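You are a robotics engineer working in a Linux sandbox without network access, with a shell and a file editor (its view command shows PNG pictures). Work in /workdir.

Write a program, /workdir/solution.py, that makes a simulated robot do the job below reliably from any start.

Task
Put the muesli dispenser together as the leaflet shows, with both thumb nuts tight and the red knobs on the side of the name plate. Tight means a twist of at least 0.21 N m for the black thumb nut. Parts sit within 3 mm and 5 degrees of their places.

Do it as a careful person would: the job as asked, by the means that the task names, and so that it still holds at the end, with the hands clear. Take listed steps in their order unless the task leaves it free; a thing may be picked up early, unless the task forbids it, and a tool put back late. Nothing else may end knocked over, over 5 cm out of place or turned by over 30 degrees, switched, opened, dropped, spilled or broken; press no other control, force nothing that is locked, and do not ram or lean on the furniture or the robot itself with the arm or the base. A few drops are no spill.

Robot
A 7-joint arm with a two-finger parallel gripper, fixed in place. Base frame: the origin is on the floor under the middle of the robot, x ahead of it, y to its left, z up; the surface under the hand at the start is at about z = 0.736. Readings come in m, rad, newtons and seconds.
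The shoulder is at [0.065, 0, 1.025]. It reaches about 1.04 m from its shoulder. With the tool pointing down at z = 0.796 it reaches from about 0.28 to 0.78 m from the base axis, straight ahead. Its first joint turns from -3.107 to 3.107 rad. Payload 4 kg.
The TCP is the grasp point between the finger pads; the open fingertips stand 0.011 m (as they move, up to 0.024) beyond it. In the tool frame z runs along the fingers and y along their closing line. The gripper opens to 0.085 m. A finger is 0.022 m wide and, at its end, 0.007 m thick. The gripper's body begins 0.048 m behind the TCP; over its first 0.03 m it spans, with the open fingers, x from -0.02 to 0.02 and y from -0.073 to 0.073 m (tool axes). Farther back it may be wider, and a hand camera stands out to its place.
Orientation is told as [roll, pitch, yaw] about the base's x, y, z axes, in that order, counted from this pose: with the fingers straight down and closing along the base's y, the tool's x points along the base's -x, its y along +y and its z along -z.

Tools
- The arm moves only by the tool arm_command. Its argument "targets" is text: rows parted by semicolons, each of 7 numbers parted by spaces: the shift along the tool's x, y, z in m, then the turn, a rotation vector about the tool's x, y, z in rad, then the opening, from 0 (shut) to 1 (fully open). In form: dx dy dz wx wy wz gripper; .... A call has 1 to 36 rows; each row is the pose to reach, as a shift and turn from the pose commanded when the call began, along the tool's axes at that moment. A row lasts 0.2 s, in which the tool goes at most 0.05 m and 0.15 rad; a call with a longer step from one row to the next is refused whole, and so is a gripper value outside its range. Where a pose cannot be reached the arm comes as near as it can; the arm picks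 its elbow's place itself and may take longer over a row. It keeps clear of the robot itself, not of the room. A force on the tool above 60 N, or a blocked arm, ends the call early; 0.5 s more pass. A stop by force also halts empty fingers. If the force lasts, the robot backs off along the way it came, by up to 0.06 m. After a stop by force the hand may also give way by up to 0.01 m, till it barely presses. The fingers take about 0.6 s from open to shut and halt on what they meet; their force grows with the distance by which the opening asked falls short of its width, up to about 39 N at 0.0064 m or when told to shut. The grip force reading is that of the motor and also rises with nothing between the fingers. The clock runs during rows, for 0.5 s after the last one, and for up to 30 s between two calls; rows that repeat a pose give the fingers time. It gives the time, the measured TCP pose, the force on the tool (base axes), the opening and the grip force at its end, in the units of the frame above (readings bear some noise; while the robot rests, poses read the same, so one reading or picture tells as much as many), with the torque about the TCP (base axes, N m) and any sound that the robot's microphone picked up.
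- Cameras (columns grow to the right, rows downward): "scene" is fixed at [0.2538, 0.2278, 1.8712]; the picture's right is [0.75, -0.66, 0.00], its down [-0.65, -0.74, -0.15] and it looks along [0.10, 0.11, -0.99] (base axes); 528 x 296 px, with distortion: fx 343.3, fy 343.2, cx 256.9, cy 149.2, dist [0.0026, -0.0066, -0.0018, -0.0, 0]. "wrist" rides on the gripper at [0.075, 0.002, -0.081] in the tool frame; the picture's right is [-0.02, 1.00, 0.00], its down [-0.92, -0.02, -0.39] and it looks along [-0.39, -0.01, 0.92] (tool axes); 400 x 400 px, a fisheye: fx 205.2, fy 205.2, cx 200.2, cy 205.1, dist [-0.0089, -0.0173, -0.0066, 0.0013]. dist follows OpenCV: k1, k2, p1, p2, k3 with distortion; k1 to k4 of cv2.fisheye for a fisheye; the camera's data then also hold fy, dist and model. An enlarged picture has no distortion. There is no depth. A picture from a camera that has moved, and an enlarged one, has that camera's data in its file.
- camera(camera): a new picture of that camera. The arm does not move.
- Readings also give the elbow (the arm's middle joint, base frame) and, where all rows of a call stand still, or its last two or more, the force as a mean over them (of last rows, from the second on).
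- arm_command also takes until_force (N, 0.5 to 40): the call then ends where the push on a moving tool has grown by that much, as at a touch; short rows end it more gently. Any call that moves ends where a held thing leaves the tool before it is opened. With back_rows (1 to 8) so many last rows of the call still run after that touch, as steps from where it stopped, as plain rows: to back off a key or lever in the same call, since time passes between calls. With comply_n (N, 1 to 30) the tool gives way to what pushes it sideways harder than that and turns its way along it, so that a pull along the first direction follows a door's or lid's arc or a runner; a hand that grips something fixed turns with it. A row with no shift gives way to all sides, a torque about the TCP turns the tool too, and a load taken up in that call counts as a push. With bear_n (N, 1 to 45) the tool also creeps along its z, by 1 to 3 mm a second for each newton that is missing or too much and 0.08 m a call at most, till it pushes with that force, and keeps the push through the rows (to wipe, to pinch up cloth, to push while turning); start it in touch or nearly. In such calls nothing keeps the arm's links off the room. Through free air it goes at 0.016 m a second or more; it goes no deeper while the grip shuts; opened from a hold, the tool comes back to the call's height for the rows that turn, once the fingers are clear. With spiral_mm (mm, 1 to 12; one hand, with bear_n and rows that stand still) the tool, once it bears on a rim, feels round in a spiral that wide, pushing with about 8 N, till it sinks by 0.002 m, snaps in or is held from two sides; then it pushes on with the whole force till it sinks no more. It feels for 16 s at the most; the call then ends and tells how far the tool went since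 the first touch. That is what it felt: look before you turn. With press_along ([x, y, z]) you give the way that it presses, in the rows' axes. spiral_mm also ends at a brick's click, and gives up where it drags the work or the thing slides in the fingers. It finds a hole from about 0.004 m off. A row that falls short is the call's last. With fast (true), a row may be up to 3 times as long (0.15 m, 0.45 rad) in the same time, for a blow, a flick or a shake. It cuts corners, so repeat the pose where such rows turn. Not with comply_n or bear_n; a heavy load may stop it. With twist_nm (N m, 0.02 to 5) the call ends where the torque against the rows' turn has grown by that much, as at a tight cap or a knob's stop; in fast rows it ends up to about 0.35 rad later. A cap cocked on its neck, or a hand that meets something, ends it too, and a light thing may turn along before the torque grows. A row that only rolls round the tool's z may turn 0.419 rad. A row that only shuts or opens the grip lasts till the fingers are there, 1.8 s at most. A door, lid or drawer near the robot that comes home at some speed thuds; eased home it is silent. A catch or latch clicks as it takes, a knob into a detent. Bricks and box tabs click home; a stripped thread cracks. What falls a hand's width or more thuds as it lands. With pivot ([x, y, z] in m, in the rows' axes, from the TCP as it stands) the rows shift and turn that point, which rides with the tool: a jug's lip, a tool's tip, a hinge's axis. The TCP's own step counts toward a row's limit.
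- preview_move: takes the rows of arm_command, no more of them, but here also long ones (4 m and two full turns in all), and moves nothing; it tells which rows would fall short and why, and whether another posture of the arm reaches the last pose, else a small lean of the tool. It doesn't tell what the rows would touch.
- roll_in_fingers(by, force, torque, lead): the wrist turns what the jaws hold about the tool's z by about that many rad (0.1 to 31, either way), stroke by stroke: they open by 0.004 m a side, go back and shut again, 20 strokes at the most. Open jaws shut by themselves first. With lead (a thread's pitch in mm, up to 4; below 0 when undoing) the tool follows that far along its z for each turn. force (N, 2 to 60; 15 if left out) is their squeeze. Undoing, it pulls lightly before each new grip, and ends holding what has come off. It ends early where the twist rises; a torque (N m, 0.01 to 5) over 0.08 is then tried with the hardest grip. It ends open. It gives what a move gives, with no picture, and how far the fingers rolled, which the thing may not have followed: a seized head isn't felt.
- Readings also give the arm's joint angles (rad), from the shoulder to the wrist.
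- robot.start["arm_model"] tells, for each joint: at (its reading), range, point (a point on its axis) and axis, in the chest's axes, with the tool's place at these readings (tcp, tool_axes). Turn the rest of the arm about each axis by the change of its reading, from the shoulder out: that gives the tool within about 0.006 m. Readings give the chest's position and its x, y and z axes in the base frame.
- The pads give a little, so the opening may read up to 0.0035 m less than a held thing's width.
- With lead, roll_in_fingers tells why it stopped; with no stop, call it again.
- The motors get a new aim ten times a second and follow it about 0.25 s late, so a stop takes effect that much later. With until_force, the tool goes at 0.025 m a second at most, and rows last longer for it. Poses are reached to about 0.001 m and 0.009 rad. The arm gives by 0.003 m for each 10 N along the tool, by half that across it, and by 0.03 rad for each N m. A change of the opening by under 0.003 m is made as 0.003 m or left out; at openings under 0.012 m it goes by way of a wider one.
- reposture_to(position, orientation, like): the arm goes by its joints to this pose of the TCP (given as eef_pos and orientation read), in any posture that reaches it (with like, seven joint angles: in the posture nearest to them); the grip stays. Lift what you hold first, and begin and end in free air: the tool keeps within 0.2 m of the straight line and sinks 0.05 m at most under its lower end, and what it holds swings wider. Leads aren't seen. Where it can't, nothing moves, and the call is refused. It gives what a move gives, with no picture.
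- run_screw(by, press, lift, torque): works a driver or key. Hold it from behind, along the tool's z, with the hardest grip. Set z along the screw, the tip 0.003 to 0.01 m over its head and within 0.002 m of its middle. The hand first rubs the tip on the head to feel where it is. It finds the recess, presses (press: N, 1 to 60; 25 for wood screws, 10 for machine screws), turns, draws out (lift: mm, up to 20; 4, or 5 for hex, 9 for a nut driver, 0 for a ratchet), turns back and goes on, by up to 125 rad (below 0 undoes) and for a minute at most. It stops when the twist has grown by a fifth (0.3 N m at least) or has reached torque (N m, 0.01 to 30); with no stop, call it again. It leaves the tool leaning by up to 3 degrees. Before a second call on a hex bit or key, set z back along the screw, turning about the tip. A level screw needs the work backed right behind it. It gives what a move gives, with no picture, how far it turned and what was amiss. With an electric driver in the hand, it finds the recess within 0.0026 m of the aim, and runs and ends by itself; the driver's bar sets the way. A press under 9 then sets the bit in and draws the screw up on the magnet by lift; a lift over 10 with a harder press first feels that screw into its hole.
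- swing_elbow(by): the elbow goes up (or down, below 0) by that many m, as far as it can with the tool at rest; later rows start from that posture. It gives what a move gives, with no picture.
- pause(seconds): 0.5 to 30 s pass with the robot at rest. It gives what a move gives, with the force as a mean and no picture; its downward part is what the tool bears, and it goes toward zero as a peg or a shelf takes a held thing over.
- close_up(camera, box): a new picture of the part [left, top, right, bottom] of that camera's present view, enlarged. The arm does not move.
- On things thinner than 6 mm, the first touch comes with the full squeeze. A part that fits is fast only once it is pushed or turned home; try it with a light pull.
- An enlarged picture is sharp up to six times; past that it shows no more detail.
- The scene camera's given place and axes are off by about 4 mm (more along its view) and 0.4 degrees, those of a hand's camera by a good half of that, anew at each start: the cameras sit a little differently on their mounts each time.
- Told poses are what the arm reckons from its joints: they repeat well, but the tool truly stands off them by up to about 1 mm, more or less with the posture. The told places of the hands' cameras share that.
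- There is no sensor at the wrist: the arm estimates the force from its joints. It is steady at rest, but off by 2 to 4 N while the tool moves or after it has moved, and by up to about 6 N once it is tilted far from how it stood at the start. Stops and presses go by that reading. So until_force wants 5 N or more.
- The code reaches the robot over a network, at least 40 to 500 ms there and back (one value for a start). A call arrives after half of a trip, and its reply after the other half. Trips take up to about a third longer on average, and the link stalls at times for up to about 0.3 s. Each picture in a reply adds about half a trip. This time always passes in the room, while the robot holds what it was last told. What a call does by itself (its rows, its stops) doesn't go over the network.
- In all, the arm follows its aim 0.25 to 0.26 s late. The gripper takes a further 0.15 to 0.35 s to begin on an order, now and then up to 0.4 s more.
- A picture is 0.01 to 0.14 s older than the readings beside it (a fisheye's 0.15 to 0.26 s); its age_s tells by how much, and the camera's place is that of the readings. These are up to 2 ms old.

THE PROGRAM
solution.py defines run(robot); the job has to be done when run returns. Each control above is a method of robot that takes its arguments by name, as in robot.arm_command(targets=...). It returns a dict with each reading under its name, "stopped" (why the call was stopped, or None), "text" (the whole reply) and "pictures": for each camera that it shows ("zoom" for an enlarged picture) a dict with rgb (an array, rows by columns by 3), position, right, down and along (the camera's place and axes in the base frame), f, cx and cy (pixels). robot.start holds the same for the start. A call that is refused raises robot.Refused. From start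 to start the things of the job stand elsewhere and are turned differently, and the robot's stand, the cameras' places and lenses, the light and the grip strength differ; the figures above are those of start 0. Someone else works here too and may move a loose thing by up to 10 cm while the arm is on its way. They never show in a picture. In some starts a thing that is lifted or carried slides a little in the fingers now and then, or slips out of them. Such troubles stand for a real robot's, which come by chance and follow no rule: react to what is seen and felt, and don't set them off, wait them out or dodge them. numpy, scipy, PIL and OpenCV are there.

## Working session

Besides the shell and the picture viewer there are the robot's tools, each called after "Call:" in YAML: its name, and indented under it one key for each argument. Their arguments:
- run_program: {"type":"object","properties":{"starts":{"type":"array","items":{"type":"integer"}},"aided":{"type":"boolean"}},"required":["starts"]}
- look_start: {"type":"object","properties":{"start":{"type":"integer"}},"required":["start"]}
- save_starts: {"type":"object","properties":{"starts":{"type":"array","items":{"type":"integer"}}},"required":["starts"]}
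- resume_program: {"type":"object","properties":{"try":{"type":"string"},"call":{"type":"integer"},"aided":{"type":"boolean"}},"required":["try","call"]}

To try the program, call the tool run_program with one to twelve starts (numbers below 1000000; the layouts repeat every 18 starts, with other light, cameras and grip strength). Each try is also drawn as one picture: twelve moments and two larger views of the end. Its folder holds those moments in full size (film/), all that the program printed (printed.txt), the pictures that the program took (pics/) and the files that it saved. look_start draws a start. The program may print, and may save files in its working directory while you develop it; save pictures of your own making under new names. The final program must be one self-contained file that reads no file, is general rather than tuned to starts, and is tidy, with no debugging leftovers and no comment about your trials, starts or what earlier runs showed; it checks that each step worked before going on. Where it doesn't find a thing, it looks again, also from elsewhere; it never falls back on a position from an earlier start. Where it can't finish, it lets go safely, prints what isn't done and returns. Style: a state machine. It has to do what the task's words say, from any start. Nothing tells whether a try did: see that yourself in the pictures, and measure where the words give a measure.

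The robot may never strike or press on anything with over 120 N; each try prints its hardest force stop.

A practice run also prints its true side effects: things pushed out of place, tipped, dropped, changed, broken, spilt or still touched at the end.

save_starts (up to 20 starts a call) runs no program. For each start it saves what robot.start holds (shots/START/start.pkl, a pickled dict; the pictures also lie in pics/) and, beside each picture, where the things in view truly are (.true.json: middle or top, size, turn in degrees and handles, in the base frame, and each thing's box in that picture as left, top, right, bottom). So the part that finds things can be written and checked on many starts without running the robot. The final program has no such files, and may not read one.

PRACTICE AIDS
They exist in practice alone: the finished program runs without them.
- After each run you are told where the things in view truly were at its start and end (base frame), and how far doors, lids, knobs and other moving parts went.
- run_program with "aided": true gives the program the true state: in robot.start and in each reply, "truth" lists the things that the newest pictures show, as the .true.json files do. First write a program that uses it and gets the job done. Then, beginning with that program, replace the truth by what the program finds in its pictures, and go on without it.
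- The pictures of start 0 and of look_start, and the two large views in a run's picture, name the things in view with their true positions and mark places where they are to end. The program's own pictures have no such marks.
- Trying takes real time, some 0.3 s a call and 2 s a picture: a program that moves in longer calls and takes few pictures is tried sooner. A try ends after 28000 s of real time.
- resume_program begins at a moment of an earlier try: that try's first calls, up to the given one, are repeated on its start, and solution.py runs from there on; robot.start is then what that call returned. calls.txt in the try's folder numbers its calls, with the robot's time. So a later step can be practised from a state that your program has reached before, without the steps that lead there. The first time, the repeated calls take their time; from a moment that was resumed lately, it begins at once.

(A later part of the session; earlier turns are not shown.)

```bash
cd /workdir && cat src/d_vision.py src/e_search.py
```

```text
# -------------------------------------------------------------------- vision

class Lens:
    """One camera: its data, and how it truly sits against its told place."""

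    def __init__(self, name, picture):
        self.name, self.data = name, picture
        self.error = np.eye(4)

    def pixel(self, local):
        """Where a point in the camera's axes shows in the whole picture."""
        data, side = self.data, max(norm(local[:2]), 1e-9)
        angle = math.atan2(side, local[2])
        if data.get("model") == "fisheye":
            spread = angle * (1 + sum(k * angle ** (2 * i + 2) for i, k in enumerate(data["dist"])))
        else:
            spread = math.tan(min(angle, 1.4))
        return np.array([data["cx"], data["cy"]]) + data["f"] * spread * local[:2] / side

    def box(self, local, radius):
        """The part of the whole picture that, enlarged and straightened, shows a ball about the point."""
        angles, halves = np.arctan2(local[:2], local[2]), np.arctan2(radius, np.hypot(local[:2], local[2]))
        low, high = np.tan(np.clip([angles - halves, angles + halves], (-1.05, -0.95), (1.05, 0.8)))
        pixels = np.array([[self.pixel(np.array([x, y, 1])) for x in (low[0], high[0])] for y in (low[1], high[1])])
        first = np.array([pixels[:, 0, 0].max(), pixels[0, :, 1].max()])
        last = np.array([pixels[:, 1, 0].min(), pixels[1, :, 1].min()])
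        middle, half = (first + last) / 2, np.maximum((last - first) / 2, 10)
        box = np.clip(np.concatenate([middle - half, middle + half]), 0, np.tile(self.data["rgb"].shape[1::-1], 2))
        return [int(value) for value in box.round()]


def told_pose(picture):
    axes = np.array([picture["right"], picture["down"], picture["along"]], float).T
    left, _, right = np.linalg.svd(axes)
    return frame(picture["position"], left @ right)


class View:
    """An enlarged picture, with the hand as it stood then."""

    def __init__(self, picture, lens, hand):
        self.lens, self.hand, self.told = lens, hand, told_pose(picture)
        self.focal, self.middle = picture["f"], np.array([picture["cx"], picture["cy"]])
        self.image = cv2.GaussianBlur(picture["rgb"].astype(np.float32), (0, 0), 0.7)
        self.limits = np.array(self.image.shape[1::-1])

    @property
    def pose(self):
        return self.told @ self.lens.error

    def project(self, points):
        local = carry(inverse(self.pose), points)
        depth = np.maximum(local[..., 2], 1e-4)
        return self.focal * local[..., :2] / depth[..., None] + self.middle, depth

    def rays(self, pixels):
        return unit(level((pixels - self.middle) / self.focal, 1)) @ self.pose[:3, :3].T

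    def shows(self, pixels, margin=3):
        return ((pixels > margin) & (pixels < self.limits - 1 - margin)).all(-1)

    def colours(self, pixels):
        return cv2.remap(self.image, pixels.astype(np.float32), None, cv2.INTER_LINEAR,
                         borderMode=cv2.BORDER_REPLICATE)

    def first_hits(self, pixels, bodies):
        eye, rays = self.pose[:3, 3], self.rays(pixels)
        depth, paint = np.full(len(rays), 9.0), np.full(len(rays), PLAIN)
        for body in bodies:
            offset = body.centre - eye
            if (offset @ offset - (rays @ offset) ** 2 < body.reach ** 2).any():
                body.first_hits(eye, rays, depth, paint)
        return depth, paint


class Outline:
    """The edge points of a body that a view should show, and the contrast expected across each."""

    def __init__(self, view, body, others):
        self.view, self.body = view, body
        shape, eye = body.shape, view.pose[:3, 3]
        points, directions = body.skin(), shape.directions @ body.pose[:3, :3].T
        radii = (shape.radii * body.size * MM)[:, None]
        side = np.cross(directions, points - eye)
        sine = np.clip(radii / np.maximum(np.linalg.norm(side, axis=1, keepdims=True), 1e-6), -1, 1)
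        points = points + radii * (unit(side) * np.sqrt(1 - sine ** 2) + np.cross(directions, unit(side)) * sine)
        pixels, depth = view.project(points)
        run = (view.project(points + directions * 1e-4)[0] - pixels) * (depth / view.focal / 1e-4)[:, None]
        index = np.flatnonzero(view.shows(pixels) & (np.linalg.norm(run, axis=1) > 0.2))
        points, pixels, depth = points[index], pixels[index], depth[index]
        normals = unit(run[index][:, ::-1] * (1, -1))
        step = normals * np.maximum(0.8, 0.45 * MM * view.focal / depth)[:, None]
        distance = np.linalg.norm(points - eye, axis=1)

        def both_sides(bodies, times=1):
            found = view.first_hits(np.vstack([pixels - times * step, pixels + times * step]), bodies)
            return found[0].reshape(2, -1), found[1].reshape(2, -1)

        own, own_paint = both_sides([body])
        rest, rest_paint = both_sides(others)
        paint = np.where(own < rest, own_paint, rest_paint)
        slack = 4 * MM + np.sqrt(2 * np.abs(radii[index, 0]) * np.linalg.norm(step, axis=1) * depth / view.focal)
        behind = own.max(0) > distance + slack
        painted = (own_paint[0] != own_paint[1]) & (np.abs(own - distance).min(0) < slack)
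        covered = np.minimum(rest, both_sides([view.hand], 5)[0]).min(0) < distance - slack
        drawn = shape.always[index] & (own.min(0) > distance - slack)
        keep = (behind & (own.min(0) < distance + slack) | painted | drawn) & ~covered
        keep &= drawn | (paint != DARK).any(0)
        dark, red = (paint == DARK).astype(int) - (paint == WHITE), (paint == RED).astype(int)
        self.index = index[keep]
        self.local, self.normals = body.local(points[keep]), normals[keep]
        self.lighter = np.sign(dark[0] - dark[1])[keep]
        self.redder = np.where(self.lighter == 0, (red[1] - red[0])[keep], 0)
        self.outward = np.zeros(len(self.local), int)
        if shape.glossy:
            plain = [(both_sides(others, times)[1] == PLAIN).all(0) for times in (5, 10, 15, 20)]
            self.outward = self.lighter * np.all(plain, 0)[keep]
        self.found = self.strength = None

    def __len__(self):
        return len(self.local)

    def contrasts(self, span):
        """How much of the expected contrast there is at each pixel step across each edge point."""
        pixels = self.view.project(self.body.point(self.local))[0]
        across = pixels[:, None] + self.normals[:, None] * np.arange(-span - 1, span + 2)[:, None]
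        run = (self.normals[:, ::-1] * (1, -1))[:, None]
        colours = sum(self.view.colours(across + run * k) for k in (-2.4, -1.2, 0, 1.2, 2.4)) / 5
        light = cv2.blur(colours.mean(2), (15, 1), borderType=cv2.BORDER_REPLICATE)[:, 1:-1] + 25
        change = (colours[:, 2:] - colours[:, :-2]) / light[..., None]
        contrast = np.sqrt(change.mean(2) ** 2 + 3 * change.var(2))
        redness = change[..., 0] - change[..., 1:].mean(2)
        contrast = np.where(self.redder[:, None] != 0, 1.5 * self.redder[:, None] * redness, contrast)
        lighter = (self.lighter - self.outward)[:, None]
        contrast = np.where(lighter != 0, lighter * change[..., 0], contrast)
        return pixels, contrast * self.view.shows(across[:, 1:-1], 1)

    def match(self, distance):
        """Note the strongest picture edges within that distance of each edge point."""
        scale = self.view.focal / np.median(self.view.project(self.body.point(self.local))[1])
        band = int(np.clip(9 * MM * scale, 4, 20)) if self.outward.any() else 0
        span = int(np.clip(distance * scale, 4, 40)) + band
        pixels, contrast = self.contrasts(span)
        left, mid, right = contrast[:, :-2], contrast[:, 1:-1], contrast[:, 2:]
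        peaks = np.where((mid >= left) & (mid > right) & (mid > 0.035), mid, 0)
        for side in SIDES if band else ():
            # A glossy thing is full of glints; the last strong edge before the plain ground is its rim.
            rows = peaks[self.outward == side, ::side]
            beyond = np.max([np.roll(rows, -k, 1) for k in range(1, band + 1)], 0)
            rows = rows * (beyond < rows / 2) * (rows > rows.max(1, keepdims=True) / 2)
            rows[:, -band:] = 0
            peaks[self.outward == side, ::side] = rows
        fine = np.clip((left - right) / (2 * np.minimum(left - 2 * mid + right, -1e-6)), -0.5, 0.5)
        best = np.argsort(-peaks, axis=1)[:, :4]
        peaks = np.take_along_axis(peaks, best, 1)
        self.strength = peaks / (peaks + 0.12) * np.sqrt(peaks / (peaks[:, :1] + 1e-9))
        self.found = (pixels * self.normals).sum(1)[:, None] + best + np.take_along_axis(fine, best, 1) - span + 1
        self.found += self.outward[:, None] * 1.6 * MM * scale

    def misses(self, blur):
        """For each point: pixels to its edge, the trust in that edge, and pixels gained per shift."""
        view = self.view
        points = self.body.point(self.local)
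        pixels, depth = view.project(points)
        gaps = self.found - (pixels * self.normals).sum(1)[:, None]
        spread = np.maximum(blur * view.focal / depth, 0.7)
        trust = self.strength * np.exp(-0.5 * (gaps / spread[:, None]) ** 2)
        best = trust.argmax(1)[:, None]
        trust = np.take_along_axis(trust, best, 1)[:, 0]
        slope = np.column_stack([self.normals * view.focal, -((pixels - view.middle) * self.normals).sum(1)])
        slope = slope / depth[:, None] @ view.pose[:3, :3].T
        return points, np.take_along_axis(gaps, best, 1)[:, 0], trust, spread, slope


def twist_columns(pose, points, slope):
    """Pixels gained per shift and turn of a frame, in its own axes."""
    return np.hstack([slope @ pose[:3, :3], np.cross(points - pose[:3, 3], slope) @ pose[:3, :3]])


def twisted(pose, twist):
    return pose @ frame(twist[:3], turn(twist[3:6]))



def narrowing(widest, finest):
    """Search distances for the rounds of a fit."""
    return np.geomspace(widest, finest, 2 + int(math.log(widest / finest) / 0.42))


def outlines_of(body, views, others, distance):
    outlines = [outline for outline in (Outline(view, body, others) for view in views) if len(outline) > 3]
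    for outline in outlines:
        outline.match(distance)
    return outlines


class Fit:
    """A body drawn onto the edges in some views, and the share of its outline that was found there.

    The body may shift along and turn about the axes of a frame, and grow, by about the seven freedoms.
    """

    def __init__(self, body, views, others, about, freedom, widest=5 * MM, finest=1 * MM):
        self.body = body = body.at(body.pose)
        self.share, self.count = 0.0, 0
        rider, moved = inverse(about) @ body.pose, np.zeros(7)
        stiffness = np.diag(np.maximum(freedom, 1e-7) ** -2.0)
        for distance in narrowing(widest, finest):
            outlines = outlines_of(body, views, others, distance)
            # Points on one edge err together, so many of them tell little more than a few.
            weight = 60 / (60 + sum(map(len, outlines))) * distance / finest
            for _ in range(3 if outlines else 0):
                normal, pull, trusts = stiffness.copy(), -stiffness @ moved, []
                for outline in outlines:
                    points, gaps, trust, spread, slope = outline.misses(distance * 0.4)
                    growth = ((points - body.position) * slope).sum(1) / body.size
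                    columns = np.column_stack([twist_columns(about, points, slope), growth])
                    weighted = columns.T * (weight * trust / spread ** 2)
                    normal, pull = normal + weighted @ columns, pull + weighted @ gaps
                    trusts.extend(trust)
                step = np.linalg.solve(normal, pull)
                about, moved = twisted(about, step), moved + step
                body.pose, body.size = about @ rider, body.size + step[6]
                self.share, self.count = float(np.mean(np.array(trusts) > 0.12)), len(trusts)


def calibrate(lens, bodies, views, others):
    """Find how the camera sits, and the common size and table height of bodies seen from several sides."""
    first_view = 8 + 3 * len(bodies)
    freedom = np.concatenate([[3 * MM] * 3, [0.005] * 3, [0.05, 0.01], [0.01, 0.01, 0.1] * len(bodies),
                              ([0.35 * MM] * 3 + [0.001] * 3) * len(views)])
    moved = np.zeros(len(freedom))
    moved[:6] = *lens.error[:3, 3], *turn_vector(lens.error[:3, :3])
    for distance in narrowing(12 * MM, 0.7 * MM):
        outlines = [outline for body in bodies for outline in
                    outlines_of(body, views, [b for b in bodies + others if b is not body], distance)]
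        for _ in range(4):
            normal, pull = np.diag(freedom ** -2), -moved / freedom ** 2
            for outline in outlines:
                body, view = outline.body, outline.view
                points, gaps, trust, spread, slope = outline.misses(distance * 0.4)
                camera = -twist_columns(view.pose, points, slope)
                own = twist_columns(frame(body.position), points, slope)
                growth = ((points - body.position) * slope).sum(1) / body.size
                columns = np.column_stack([camera, growth, own[:, [2, 0, 1, 5]], camera])
                index = np.r_[0:8, 8 + 3 * bodies.index(body) + np.arange(3),
                              first_view + 6 * views.index(view) + np.arange(6)]
                weighted = columns.T * (0.5 * trust / spread ** 2)
                normal[np.ix_(index, index)] += weighted @ columns
                pull[index] += weighted @ gaps
            step = np.linalg.solve(normal, pull)
            moved += step
            lens.error = twisted(lens.error, step)
            for body, (x, y, yaw) in zip(bodies, step[8:first_view].reshape(-1, 3)):
                body.pose = frame(body.position + (x, y, step[7]), turn(UP * yaw) @ body.pose[:3, :3])
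                body.size += step[6]
            for view, twist in zip(views, step[first_view:].reshape(-1, 6)):
                view.told = twisted(view.told, twist)


# -------------------------------------------------------------------- search

CELL, LAYER, BINS = 2.5 * MM, 6 * MM, 16


def edge_channels(image):
    """Edge strength by direction: toward lighter, toward redder, and of either sign."""
    light = image.mean(2) + 25
    redness = (image[..., 0] - image[..., 1:].mean(2)) / light
    off = wrap(np.arange(256) * 2 * math.pi / 256 - np.arange(BINS)[:, None] * 2 * math.pi / BINS)
    lobes = np.clip(1.5 - np.abs(off) / (18 * DEG), 0, 1).astype(np.float32)
    channels = []
    for field, half in ((np.log(light), 0.25), (redness, 0.1), (np.log(light), 0.06)):
        slopes = [cv2.Sobel(field, cv2.CV_32F, dx, 1 - dx, scale=0.25) for dx in (1, 0)]
        size, angle = cv2.cartToPolar(*slopes)
        size = np.maximum(size - 0.03, 0)
        channels.append(lobes[:, (angle * 128 / math.pi).astype(int) % 256] * (255 * size / (size + half)))
    channels[2] = channels[2].reshape(2, BINS // 2, *light.shape).max(0)
    spread = [cv2.dilate(channel.astype(np.uint8), np.ones((3, 3))) for channel in np.concatenate(channels)]
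    return np.array([cv2.GaussianBlur(channel, (0, 0), 1.0) for channel in spread])


class Sheet:
    """The edges in a view, redrawn as if the camera looked straight down."""

    def __init__(self, view, table):
        self.eye = view.pose[:3, 3]
        self.step = CELL / 2 / (self.eye[2] - table)
        corners = view.rays(np.array([(0, 0), (1, 0), (0, 1), (1, 1)]) * view.limits)
        corners = np.clip(corners[:, :2] / np.maximum(-corners[:, 2:], 0.1), -1, 1)
        self.low = corners.min(0)
        across = np.stack(np.meshgrid(*[np.arange(a, b + self.step, self.step)
                                        for a, b in zip(self.low, corners.max(0))]), -1)
        pixels = view.project(self.eye + np.dstack([across, -np.ones(across.shape[:2])]))[0]
        self.channels = edge_channels(view.colours(pixels))
        sparse = pixels[::4, ::4]
        free = view.first_hits(sparse.reshape(-1, 2), [view.hand])[1].reshape(sparse.shape[:2]) != HAND
        free = cv2.resize(cv2.erode(free.astype(np.uint8), np.ones((5, 5))), pixels.shape[1::-1])
        self.weight = (free * view.shows(pixels) * np.exp(-(across ** 2).sum(2) / 0.12)).astype(np.float32)


class Chart:
    """Edges over a part of the table, gathered from several views for any height."""

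    def __init__(self, views, table, middle, radius):
        self.table, self.layers = table, {}
        self.sheets = [Sheet(view, table) for view in views]
        self.axes = [np.arange(value - radius, value + radius, CELL) for value in middle[:2]]
        self.cells = len(self.axes[1]), len(self.axes[0])

    def layer(self, number):
        if number not in self.layers:
            total = np.zeros((BINS * 5 // 2, *self.cells), np.float32)
            weights = np.full(self.cells, 1e-9, np.float32)
            for sheet in self.sheets:
                drop = max(sheet.eye[2] - self.table - number * LAYER, 0.01)
                x, y = [np.rint(((axis - eye) / drop - low) / sheet.step).astype(int)
                        for axis, eye, low in zip(self.axes, sheet.eye, sheet.low)]
                rows = slice(*np.searchsorted(y, (0, sheet.weight.shape[0])))
                columns = slice(*np.searchsorted(x, (0, sheet.weight.shape[1])))
                weight = sheet.weight[y[rows]][:, x[columns]]
                total[:, rows, columns] += sheet.channels[:, y[rows]][:, :, x[columns]] * weight
                weights[rows, columns] += weight
            self.layers[number] = (total / weights).astype(np.uint8)
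        return self.layers[number]

    def scores(self, points, bins, lighter, redder):
        """For each cell, how well edge points agree with the chart when set off from that cell."""
        signed = (bins + BINS // 2 * (lighter + redder < 0)) % BINS
        channels = np.where(lighter != 0, signed, np.where(redder != 0, BINS + signed, 2 * BINS + bins % (BINS // 2)))
        total, (height, width) = np.zeros(self.cells, np.uint16), self.cells
        for (x, y, z), channel in zip(np.rint(points / (CELL, CELL, LAYER)).astype(int), channels):
            if abs(x) < width and abs(y) < height:
                total[max(-y, 0):height - y, max(-x, 0):width - x] += \
                    self.layer(z)[channel, max(y, 0):height + y, max(x, 0):width + x]
        return total / np.float32(255 * len(points))

    def places(self, body, yaws, count, taken):
        """The likeliest places for a body that is given resting at the origin, best first."""
        above = {"rgb": np.zeros((600, 600, 3)), "position": 2 * UP, "right": (1, 0, 0), "down": (0, -1, 0),
                 "along": -UP, "f": 2000, "cx": 300, "cy": 300}
        outline = Outline(View(above, Lens("above", above), hand_at(frame(9 * UP), 0)), body, [])
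        points = body.point(outline.local)
        pick = np.flatnonzero(points[:, 2] < 0.15)
        pick = np.random.default_rng(0).permutation(pick)
        pick = pick[np.argsort(np.arange(len(pick)) / (1 + 2 * np.abs(outline.lighter + outline.redder)[pick]))][:90]
        angles = np.arctan2(-outline.normals[pick, 1], outline.normals[pick, 0])
        best, best_yaw = np.zeros(self.cells, np.float32), np.zeros(self.cells, np.float32)
        for yaw in yaws:
            bins = np.rint((angles + yaw) * BINS / (2 * math.pi)).astype(int)
            scores = self.scores(points[pick] @ turn(UP * yaw).T, bins, outline.lighter[pick], outline.redder[pick])
            best_yaw[scores > best] = yaw
            best = np.maximum(best, scores)
        for other in taken:
            cells = (other.corners()[:, :2] - (self.axes[0][0], self.axes[1][0])) / CELL
            cv2.fillConvexPoly(best, cv2.convexHull(cells.astype(np.int32)), 0)
        found = []
        for _ in range(count):
            row, column = np.unravel_index(best.argmax(), best.shape)
            pose = upright((self.axes[0][column], self.axes[1][row], self.table), best_yaw[row, column])
            found.append((float(best[row, column]), body.at(pose @ body.pose)))
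            cv2.circle(best, (int(column), int(row)), 4, 0, -1)
        return found


ON_TABLE = (5 * MM, 5 * MM, 0.3 * MM, 0, 0, 0.1, 0)
SEEN = 0.55


def resting(body, rotation=None):
    """The body turned like that, standing on the origin."""
    body = body.at(frame(rotation=rotation))
    return body.at(raised(body.pose, -body.corners()[:, 2].min()))


def nearest_views(views, body, count):
    skin = body.skin()[::5]
    views = [view for view in views if view.shows(view.project(skin)[0]).mean() > 0.25]
    return sorted(views, key=lambda view: norm((view.pose[:3, 3] - body.centre)[:2]))[:count]


def yaws_for(body):
    """Turns about the vertical that are worth telling apart."""
    kind = KINDS[body.kind]
    copies = kind.copies if abs(body.pose[2, :3] @ kind.axis) > 0.99 else 1
    if copies > 4:
        return [0.0]
    return np.arange(0, 2 * math.pi / copies, 2 * CELL / np.linalg.norm(body.corners()[:, :2], axis=1).max())


def best_fits(places, views, others, freedom=ON_TABLE):
    """The likely places of a body tried against the views: the fits that hold, best first."""
    ranked = []
    for score, body in places:
        chosen = nearest_views(views, body, 3 if body.reach < 0.16 else 6)
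        fit = Fit(body, chosen, others, frame(body.position), freedom, 8 * MM if freedom[6] else 5 * MM, 2 * MM)
        if fit.share > SEEN and score > 0.25:
            ranked.append((score + fit.share, fit))
    return [fit for _, fit in sorted(ranked, key=lambda pair: -pair[0])]
```

```bash
cd /workdir && cat src/f_arm.py src/g_plan.py
```

```text
# ----------------------------------------------------------------------- arm

SHOULDER = np.array([0.06, 0.0, 1.025])
UPPER_ARM, FOREARM, HAND_LENGTH = 0.4208, 0.3143, 0.3095
STRETCH = 0.727
ROW_SHIFT, ROW_TURN, ROW_TIME, MOST_ROWS = 0.046, 0.138, 0.2, 36


def bearing_of(point):
    """Bearing and distance of a point from the first joint's axis."""
    offset = point - SHOULDER
    return math.atan2(offset[1], offset[0]), norm(offset[:2])


def polar_of(pose):
    """A tool pose as bearing, radius, height, lean (two numbers) and spin, about the first joint."""
    bearing, radius = bearing_of(pose[:3, 3])
    axes = turn(-UP * bearing) @ pose[:3, :3]
    lean = shortest_turn(-UP, axes[:, 2])
    axes = turn(-lean) @ axes
    return np.array([bearing, radius, pose[2, 3], lean[0], lean[1], math.atan2(axes[1, 0], axes[0, 0])])


def pose_of(polar):
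    bearing, radius, height, lean_x, lean_y, spin = polar
    position = (SHOULDER[0] + radius * math.cos(bearing), radius * math.sin(bearing), height)
    return frame(position, turn(UP * bearing) @ turn([lean_x, lean_y, 0]) @ turn(UP * spin) @ np.diag([1.0, -1, -1]))


def wrist_of(pose):
    return pose[:3, 3] - HAND_LENGTH * pose[:3, 2]


def joints_for(pose):
    """The joint angles for a tool pose with the elbow on top, or None out of reach."""
    wrist = wrist_of(pose) - SHOULDER
    span = norm(wrist)
    if not 0.26 < span < STRETCH:
        return None
    bend = math.acos((span ** 2 - UPPER_ARM ** 2 - FOREARM ** 2) / (2 * UPPER_ARM * FOREARM))
    rise = math.acos(wrist[2] / span) - math.asin(FOREARM * math.sin(bend) / span)
    bearing = math.atan2(wrist[1], wrist[0])
    hand = (turn(UP * bearing) @ turn([0, rise + bend, 0])).T @ pose[:3, :3] @ np.diag([-1.0, -1, 1])
    flip = 1 if hand[0, 2] > -0.1 * abs(hand[1, 2]) else -1
    return np.array([bearing, rise, 0.0, bend, -math.atan2(flip * hand[1, 2], flip * hand[0, 2]),
                     flip * math.acos(np.clip(hand[2, 2], -1, 1)), -math.atan2(flip * hand[2, 1], -flip * hand[2, 0])])


def strain(pose):
    """A cost that grows toward the ends of the joints' ranges and for a straight wrist; infinite beyond the ends."""
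    joints = joints_for(pose)
    if joints is None or abs(joints[6]) > 2.85 or abs(joints[5]) >= 2.0 or abs(polar_of(pose)[5] - joints[6]) > 1.7:
        return math.inf
    straight = np.clip(0.5 - joints[5], 0, 0.4) * (1 + abs(joints[4]))
    return max(0, 0.6 - joints[3]) + max(0, abs(joints[6]) - 2.4) + 2 * max(0, joints[5] - 1.85) + straight


def within_reach(pose):
    """The pose, drawn toward the robot and leaned as far as it takes to reach it."""
    polar = polar_of(pose)
    for _ in range(150):
        joints = joints_for(pose_of(polar))
        if joints is None:
            polar[1] -= 0.003
        elif joints[5] >= 2.0:
            polar[4] -= 0.01
        else:
            break
    return pose_of(polar)


def arm_spheres(pose):
    """Points along the upper arm and the forearm."""
    joints = joints_for(pose)
    wrist = wrist_of(pose)
    if joints is None:
        return np.linspace(SHOULDER, wrist, 16)
    elbow = SHOULDER + UPPER_ARM * turn(UP * joints[0]) @ turn([0, joints[1], 0]) @ UP
    return np.vstack([np.linspace(SHOULDER, elbow, 8)[3:], np.linspace(elbow, wrist, 9)])


def paced(path, pace):
    """One pose a row along a finely given path, at that share of top speed, eased at both ends."""
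    gaps = [gap_between(a, b) for a, b in zip(path, path[1:])]
    clock = np.cumsum([0] + [max(shift / ROW_SHIFT, angle / ROW_TURN, 1e-9) for shift, angle in gaps]) / pace
    count = math.ceil(clock[-1]) + (2 if clock[-1] * pace > 0.2 else 0)
    speeds = np.minimum(np.minimum(np.arange(count), np.arange(count)[::-1]) + 1, 3)
    poses = []
    for moment in np.cumsum(speeds) / speeds.sum() * clock[-1]:
        k = int(np.clip(np.searchsorted(clock, moment), 1, len(path) - 1))
        poses.append(blend(path[k - 1], path[k], (moment - clock[k - 1]) / (clock[k] - clock[k - 1])))
    return poses


class Arm:
    """Moves the tool to poses in the base frame, and takes pictures."""

    def __init__(self, robot):
        self.robot = robot
        self.note(robot.pause(seconds=0.5))
        self.asked = 1.0
        self.lenses = {name: Lens(name, robot.camera(camera=name)["pictures"][name]) for name in ("wrist", "scene")}
        self.mount = inverse(self.pose) @ told_pose(self.lenses["wrist"].data)
        self.mount_readings = 1

    def note(self, reply):
        self.reply = reply
        axes = Rotation.from_euler("xyz", reply["orientation"]).as_matrix() @ np.diag([-1.0, 1, -1])
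        self.pose = frame(reply["eef_pos"], axes)
        self.opening = reply["gripper_width"]
        self.joints = np.array(reply["joint angles"])
        self.force = np.array(reply.get("mean force", reply["wrist_force"]))
        self.torque = np.array(reply["torque"])
        return reply["stopped"]

    @property
    def hand(self):
        return hand_at(self.pose, self.opening)

    @property
    def eye(self):
        """The wrist camera's pose in the tool's frame."""
        return self.mount @ self.lenses["wrist"].error

    def follow(self, poses, **options):
        """Run the poses as rows. Gives why the arm stopped early, or None."""
        while poses:
            rows = [np.zeros(6)]
            for step in inverse(self.pose) @ np.array(poses[:MOST_ROWS]):
                row = np.concatenate([step[:3, 3], turn_vector(step[:3, :3])])
                if norm(row[:3] - rows[-1][:3]) > 1.06 * ROW_SHIFT or norm(row[3:] - rows[-1][3:]) > 1.06 * ROW_TURN:
                    break
                rows.append(row)
            if len(rows) == 1:
                poses = paced([self.pose, poses[0]], 0.5) + poses[1:]
                continue
            stopped, poses = self.send(rows[1:], **options), poses[len(rows) - 1:]
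            if stopped:
                return stopped
        return None

    def send(self, rows, **options):
        targets = "; ".join(" ".join(f"{value:.5f}" for value in (*row, self.asked)) for row in rows)
        return self.note(self.robot.arm_command(targets=targets, **options))

    def line(self, goal, speed=0.12, rest=1, **options):
        return self.follow(paced([self.pose, goal], speed * ROW_TIME / ROW_SHIFT) + [goal] * rest, **options)

    def reposture(self, goal):
        """Go to the pose by the joints, ending with the elbow on top."""
        angles = Rotation.from_matrix(goal[:3, :3] @ np.diag([-1.0, 1, -1])).as_euler("xyz")
        try:
            self.note(self.robot.reposture_to(position=goal[:3, 3].tolist(), orientation=angles.tolist(),
                                              like=joints_for(goal).tolist()))
        except self.robot.Refused:
            return False
        return True

    def raise_elbow(self):
        if abs(self.joints[2]) > 1.0:
            self.note(self.robot.swing_elbow(by=0.3))

    def grip(self, opening):
        self.asked = float(np.clip(opening / FULL_OPENING, 0, 1))
        self.follow([self.pose] * 3)

    def look(self, point, radius, camera="wrist"):
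        """An enlarged picture of a ball about the point, or None if the camera can't show it."""
        lens = self.lenses[camera]
        eye = self.pose @ self.eye if camera == "wrist" else told_pose(lens.data) @ lens.error
        local = carry(inverse(eye), point)
        if local[2] < 0.45 * norm(local):
            return None
        try:
            picture = self.robot.close_up(camera=camera, box=lens.box(local, radius))["pictures"]["zoom"]
        except self.robot.Refused:
            return None
        if camera == "wrist":
            # The camera's axes are told more finely than the tool's, so they give the tool's pose.
            self.mount_readings += 1
            if self.mount_readings < 16:
                self.mount = blend(self.mount, inverse(self.pose) @ told_pose(picture), 1 / self.mount_readings)
            self.pose = told_pose(picture) @ inverse(self.mount)
        return View(picture, lens, self.hand)


# ------------------------------------------------------------------ planning

HOVER, APPROACH, OVERVIEW, CRUISE = 0.025, 0.06, 0.15, 0.17
LEAST_SWING = 0.6


class Grip:
    """The tool's pose in a part's frame, with the width held and the opening before and after."""

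    def __init__(self, site, lean, side, size):
        scale, lean = size * MM, lean * DEG
        along, closing = turn(site.closing * lean) @ site.approach, side * site.closing
        depth = (site.room * scale - 0.011 * abs(math.sin(lean))) / math.cos(lean)
        self.width = site.width * scale
        self.gape = min(self.width + 2 * site.margin * MM, FULL_OPENING)
        self.pinch = frame((0, 0, fingertip(self.width) - depth))
        axes = np.column_stack([np.cross(closing, along), closing, along])
        self.pose = frame(np.array(site.point) * scale, axes) @ inverse(self.pinch)
        self.cost = site.cost + abs(lean) + (site.far_side_cost if side < 0 else 0)


def grips_for(kind, size):
    grips = [Grip(site, lean, side, size) for site in KINDS[kind].sites for lean in site.leans for side in SIDES]
    return sorted(grips, key=lambda grip: grip.cost)


def way_out(tool):
    """The direction in which the open fingers leave what they held: as near to straight up as they can."""
    return unit(UP - tool[2, 1] * tool[:3, 1] - 0.01 * tool[:3, 2])


class Room:
    """What stands on the table, and which poses and ways are free for the arm."""

    def __init__(self, table):
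        self.table = table
        self.stand = self.leaflet = None
        self.loose = []
        self.known_top = np.zeros((0, 2))

    def note_top(self):
        """The table reaches at least as far as the things that stand on it."""
        feet = np.vstack([self.known_top] + [body.corners()[:, :2] for body in self.bodies()])
        self.known_top = cv2.convexHull(feet.astype(np.float32))[:, 0]

    def bodies(self, but=None):
        return [body for body in (self.stand, self.leaflet, *self.loose) if body is not None and body is not but]

    def free_space(self, tool, opening, obstacles, load=None, limit=0.02):
        """How near the arm, and a load given in the tool's frame, come to the obstacles."""
        least = limit
        for body in [hand_at(tool, opening)] + ([load.at(tool @ load.pose)] if load else []):
            if body.corners()[:, 2].min() < self.table + 0.5 * MM:
                return 0.0
            least = clearance(body, obstacles, least)
        spheres = arm_spheres(tool)
        return min([least] + [body.distance_to(spheres, least + 0.055) - 0.055 for body in obstacles])

    def stance(self, grip, part, rise, obstacles, bound=math.inf):
        """The cheapest of a part's like poses for this grip, with the way in from above: (cost, pose)."""
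        options = []
        swings = (-LEAST_SWING, LEAST_SWING) if part.kind == "nut" and part.position[2] > self.table + 0.1 else ()
        for likeness in KINDS[part.kind].likenesses():
            tool = part.pose @ likeness @ grip.pose
            if tool[2, 2] < -0.3:
                slant = abs(tool[2, 1]) + 0.03 * abs(polar_of(tool)[5])
                poses = [tool, raised(tool, rise)] + [swung(tool, part.position, swing) for swing in swings]
                options.append((max(map(strain, poses)) + slant, part.pose @ likeness))
        best = (bound, None)
        for cost, pose in sorted(options, key=lambda option: option[0]):
            if cost >= best[0]:
                break
            tool = pose @ grip.pose
            space = self.free_space(tool, grip.width, obstacles, limit=0.012)
            for height in np.linspace(0, max(rise + HOVER, APPROACH), 4):
                if space > 1 * MM:
                    space = self.free_space(shifted(tool, way_out(tool) * height), grip.gape, obstacles, limit=space)
            cost += 50 * (0.012 - space)
            if space > 1 * MM and cost < best[0]:
                best = (cost, pose)
        return best if best[1] is not None else (math.inf, None)

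    def transfer(self, part, goal, rise, grips, bound=math.inf):
        """The best of the grips to take a part to a goal pose: (cost, grip, pose taken, pose left), or None."""
        obstacles, best = self.bodies(but=part), None
        for grip in grips:
            take, taken = self.stance(grip, part, APPROACH, obstacles, bound - grip.cost)
            if taken is not None:
                leave, left = self.stance(grip, part.at(goal), rise, obstacles, bound - grip.cost - take)
                if left is not None:
                    bound = grip.cost + take + leave
                    best = (bound, grip, taken, left)
        return best

    def workable(self, part, rise, grips, obstacles, most):
        """The first few of the grips that the arm can take on a part where it is."""
        fitting = (grip for grip in grips if self.stance(grip, part, rise, obstacles)[1] is not None)
        return list(itertools.islice(fitting, most))

    def spots(self, part):
        """Free places for a part, on the stretch of table where things were seen standing."""
        low, high = self.known_top.min(0), self.known_top.max(0)
        rated = []
        for x, y in itertools.product(*[np.arange(a, b, 0.025) for a, b in zip(low, high)]):
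            spot = np.array([x, y, self.table])
            if cv2.pointPolygonTest(self.known_top, (x, y), True) > part.reach and 0.33 < norm((spot - SHOULDER)[:2]) < 0.66:
                column = spot + np.outer((0.005, 0.05, 0.1, 0.15), UP)
                space = min(body.distance_to(column, 0.14) for body in self.bodies(but=part))
                if space > part.reach:
                    rated.append((space - 0.03 * norm(spot - part.position), spot))
        chosen = []
        for _, spot in sorted(rated, key=lambda pair: -pair[0]):
            if all(norm(spot - other) > 0.08 for other in chosen):
                chosen.append(spot)
        return chosen[:5]

    def route(self, start, goal, opening, load):
        """Legs of poses that lead up, across and down to the goal, or None."""
        obstacles = self.bodies()
        first, last = polar_of(start), polar_of(goal)

        def leg(a, b):
            count = 2 + int(max(np.abs(b - a) * (35, 50, 50, 12, 12, 8)))
            return [within_reach(pose_of(polar)) for polar in np.linspace(a, b, count)]

        def space_on(poses, limit):
            for pose in poses:
                limit = self.free_space(pose, opening, obstacles, load, limit) if limit > 0 else limit
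            return limit

        def lowest(pose):
            bodies = [hand_at(pose, opening)] + ([load.at(pose @ load.pose)] if load else [])
            return min(body.corners()[:, 2].min() for body in bodies)

        direct = leg(first, last)
        if gap_between(start, goal)[0] < 0.05 or min(map(lowest, direct)) > self.table + CRUISE:
            if space_on(direct, 0.025) >= 0.0249:
                return [direct]
        floor = self.table + CRUISE + max(pose[2, 3] - lowest(pose) for pose in direct)
        best = (2 * MM, None)
        for height in floor + np.arange(0, 0.36, 0.04):
            for drawn_in in (0, 0.1):
                over = [np.array([*end[:2], max(end[2], height), *end[3:]]) for end in (first, last)]
                inner = [end - (0, min(drawn_in, max(end[1] - 0.36, 0)), 0, 0, 0, 0) for end in over]
                corners = [first, over[0], *inner, over[1], last]
                legs = [leg(a, b) for a, b in zip(corners, corners[1:])]
                space = space_on(legs[1] + legs[2] + legs[3], 0.024) / 3
                if space > best[0]:
                    space = space_on(legs[0][1:] + legs[4][:-1], space)
                if space > best[0] + 0.5 * MM:
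                    best = (space, legs)
                if space > 0.007:
                    return legs
        return best[1]
```

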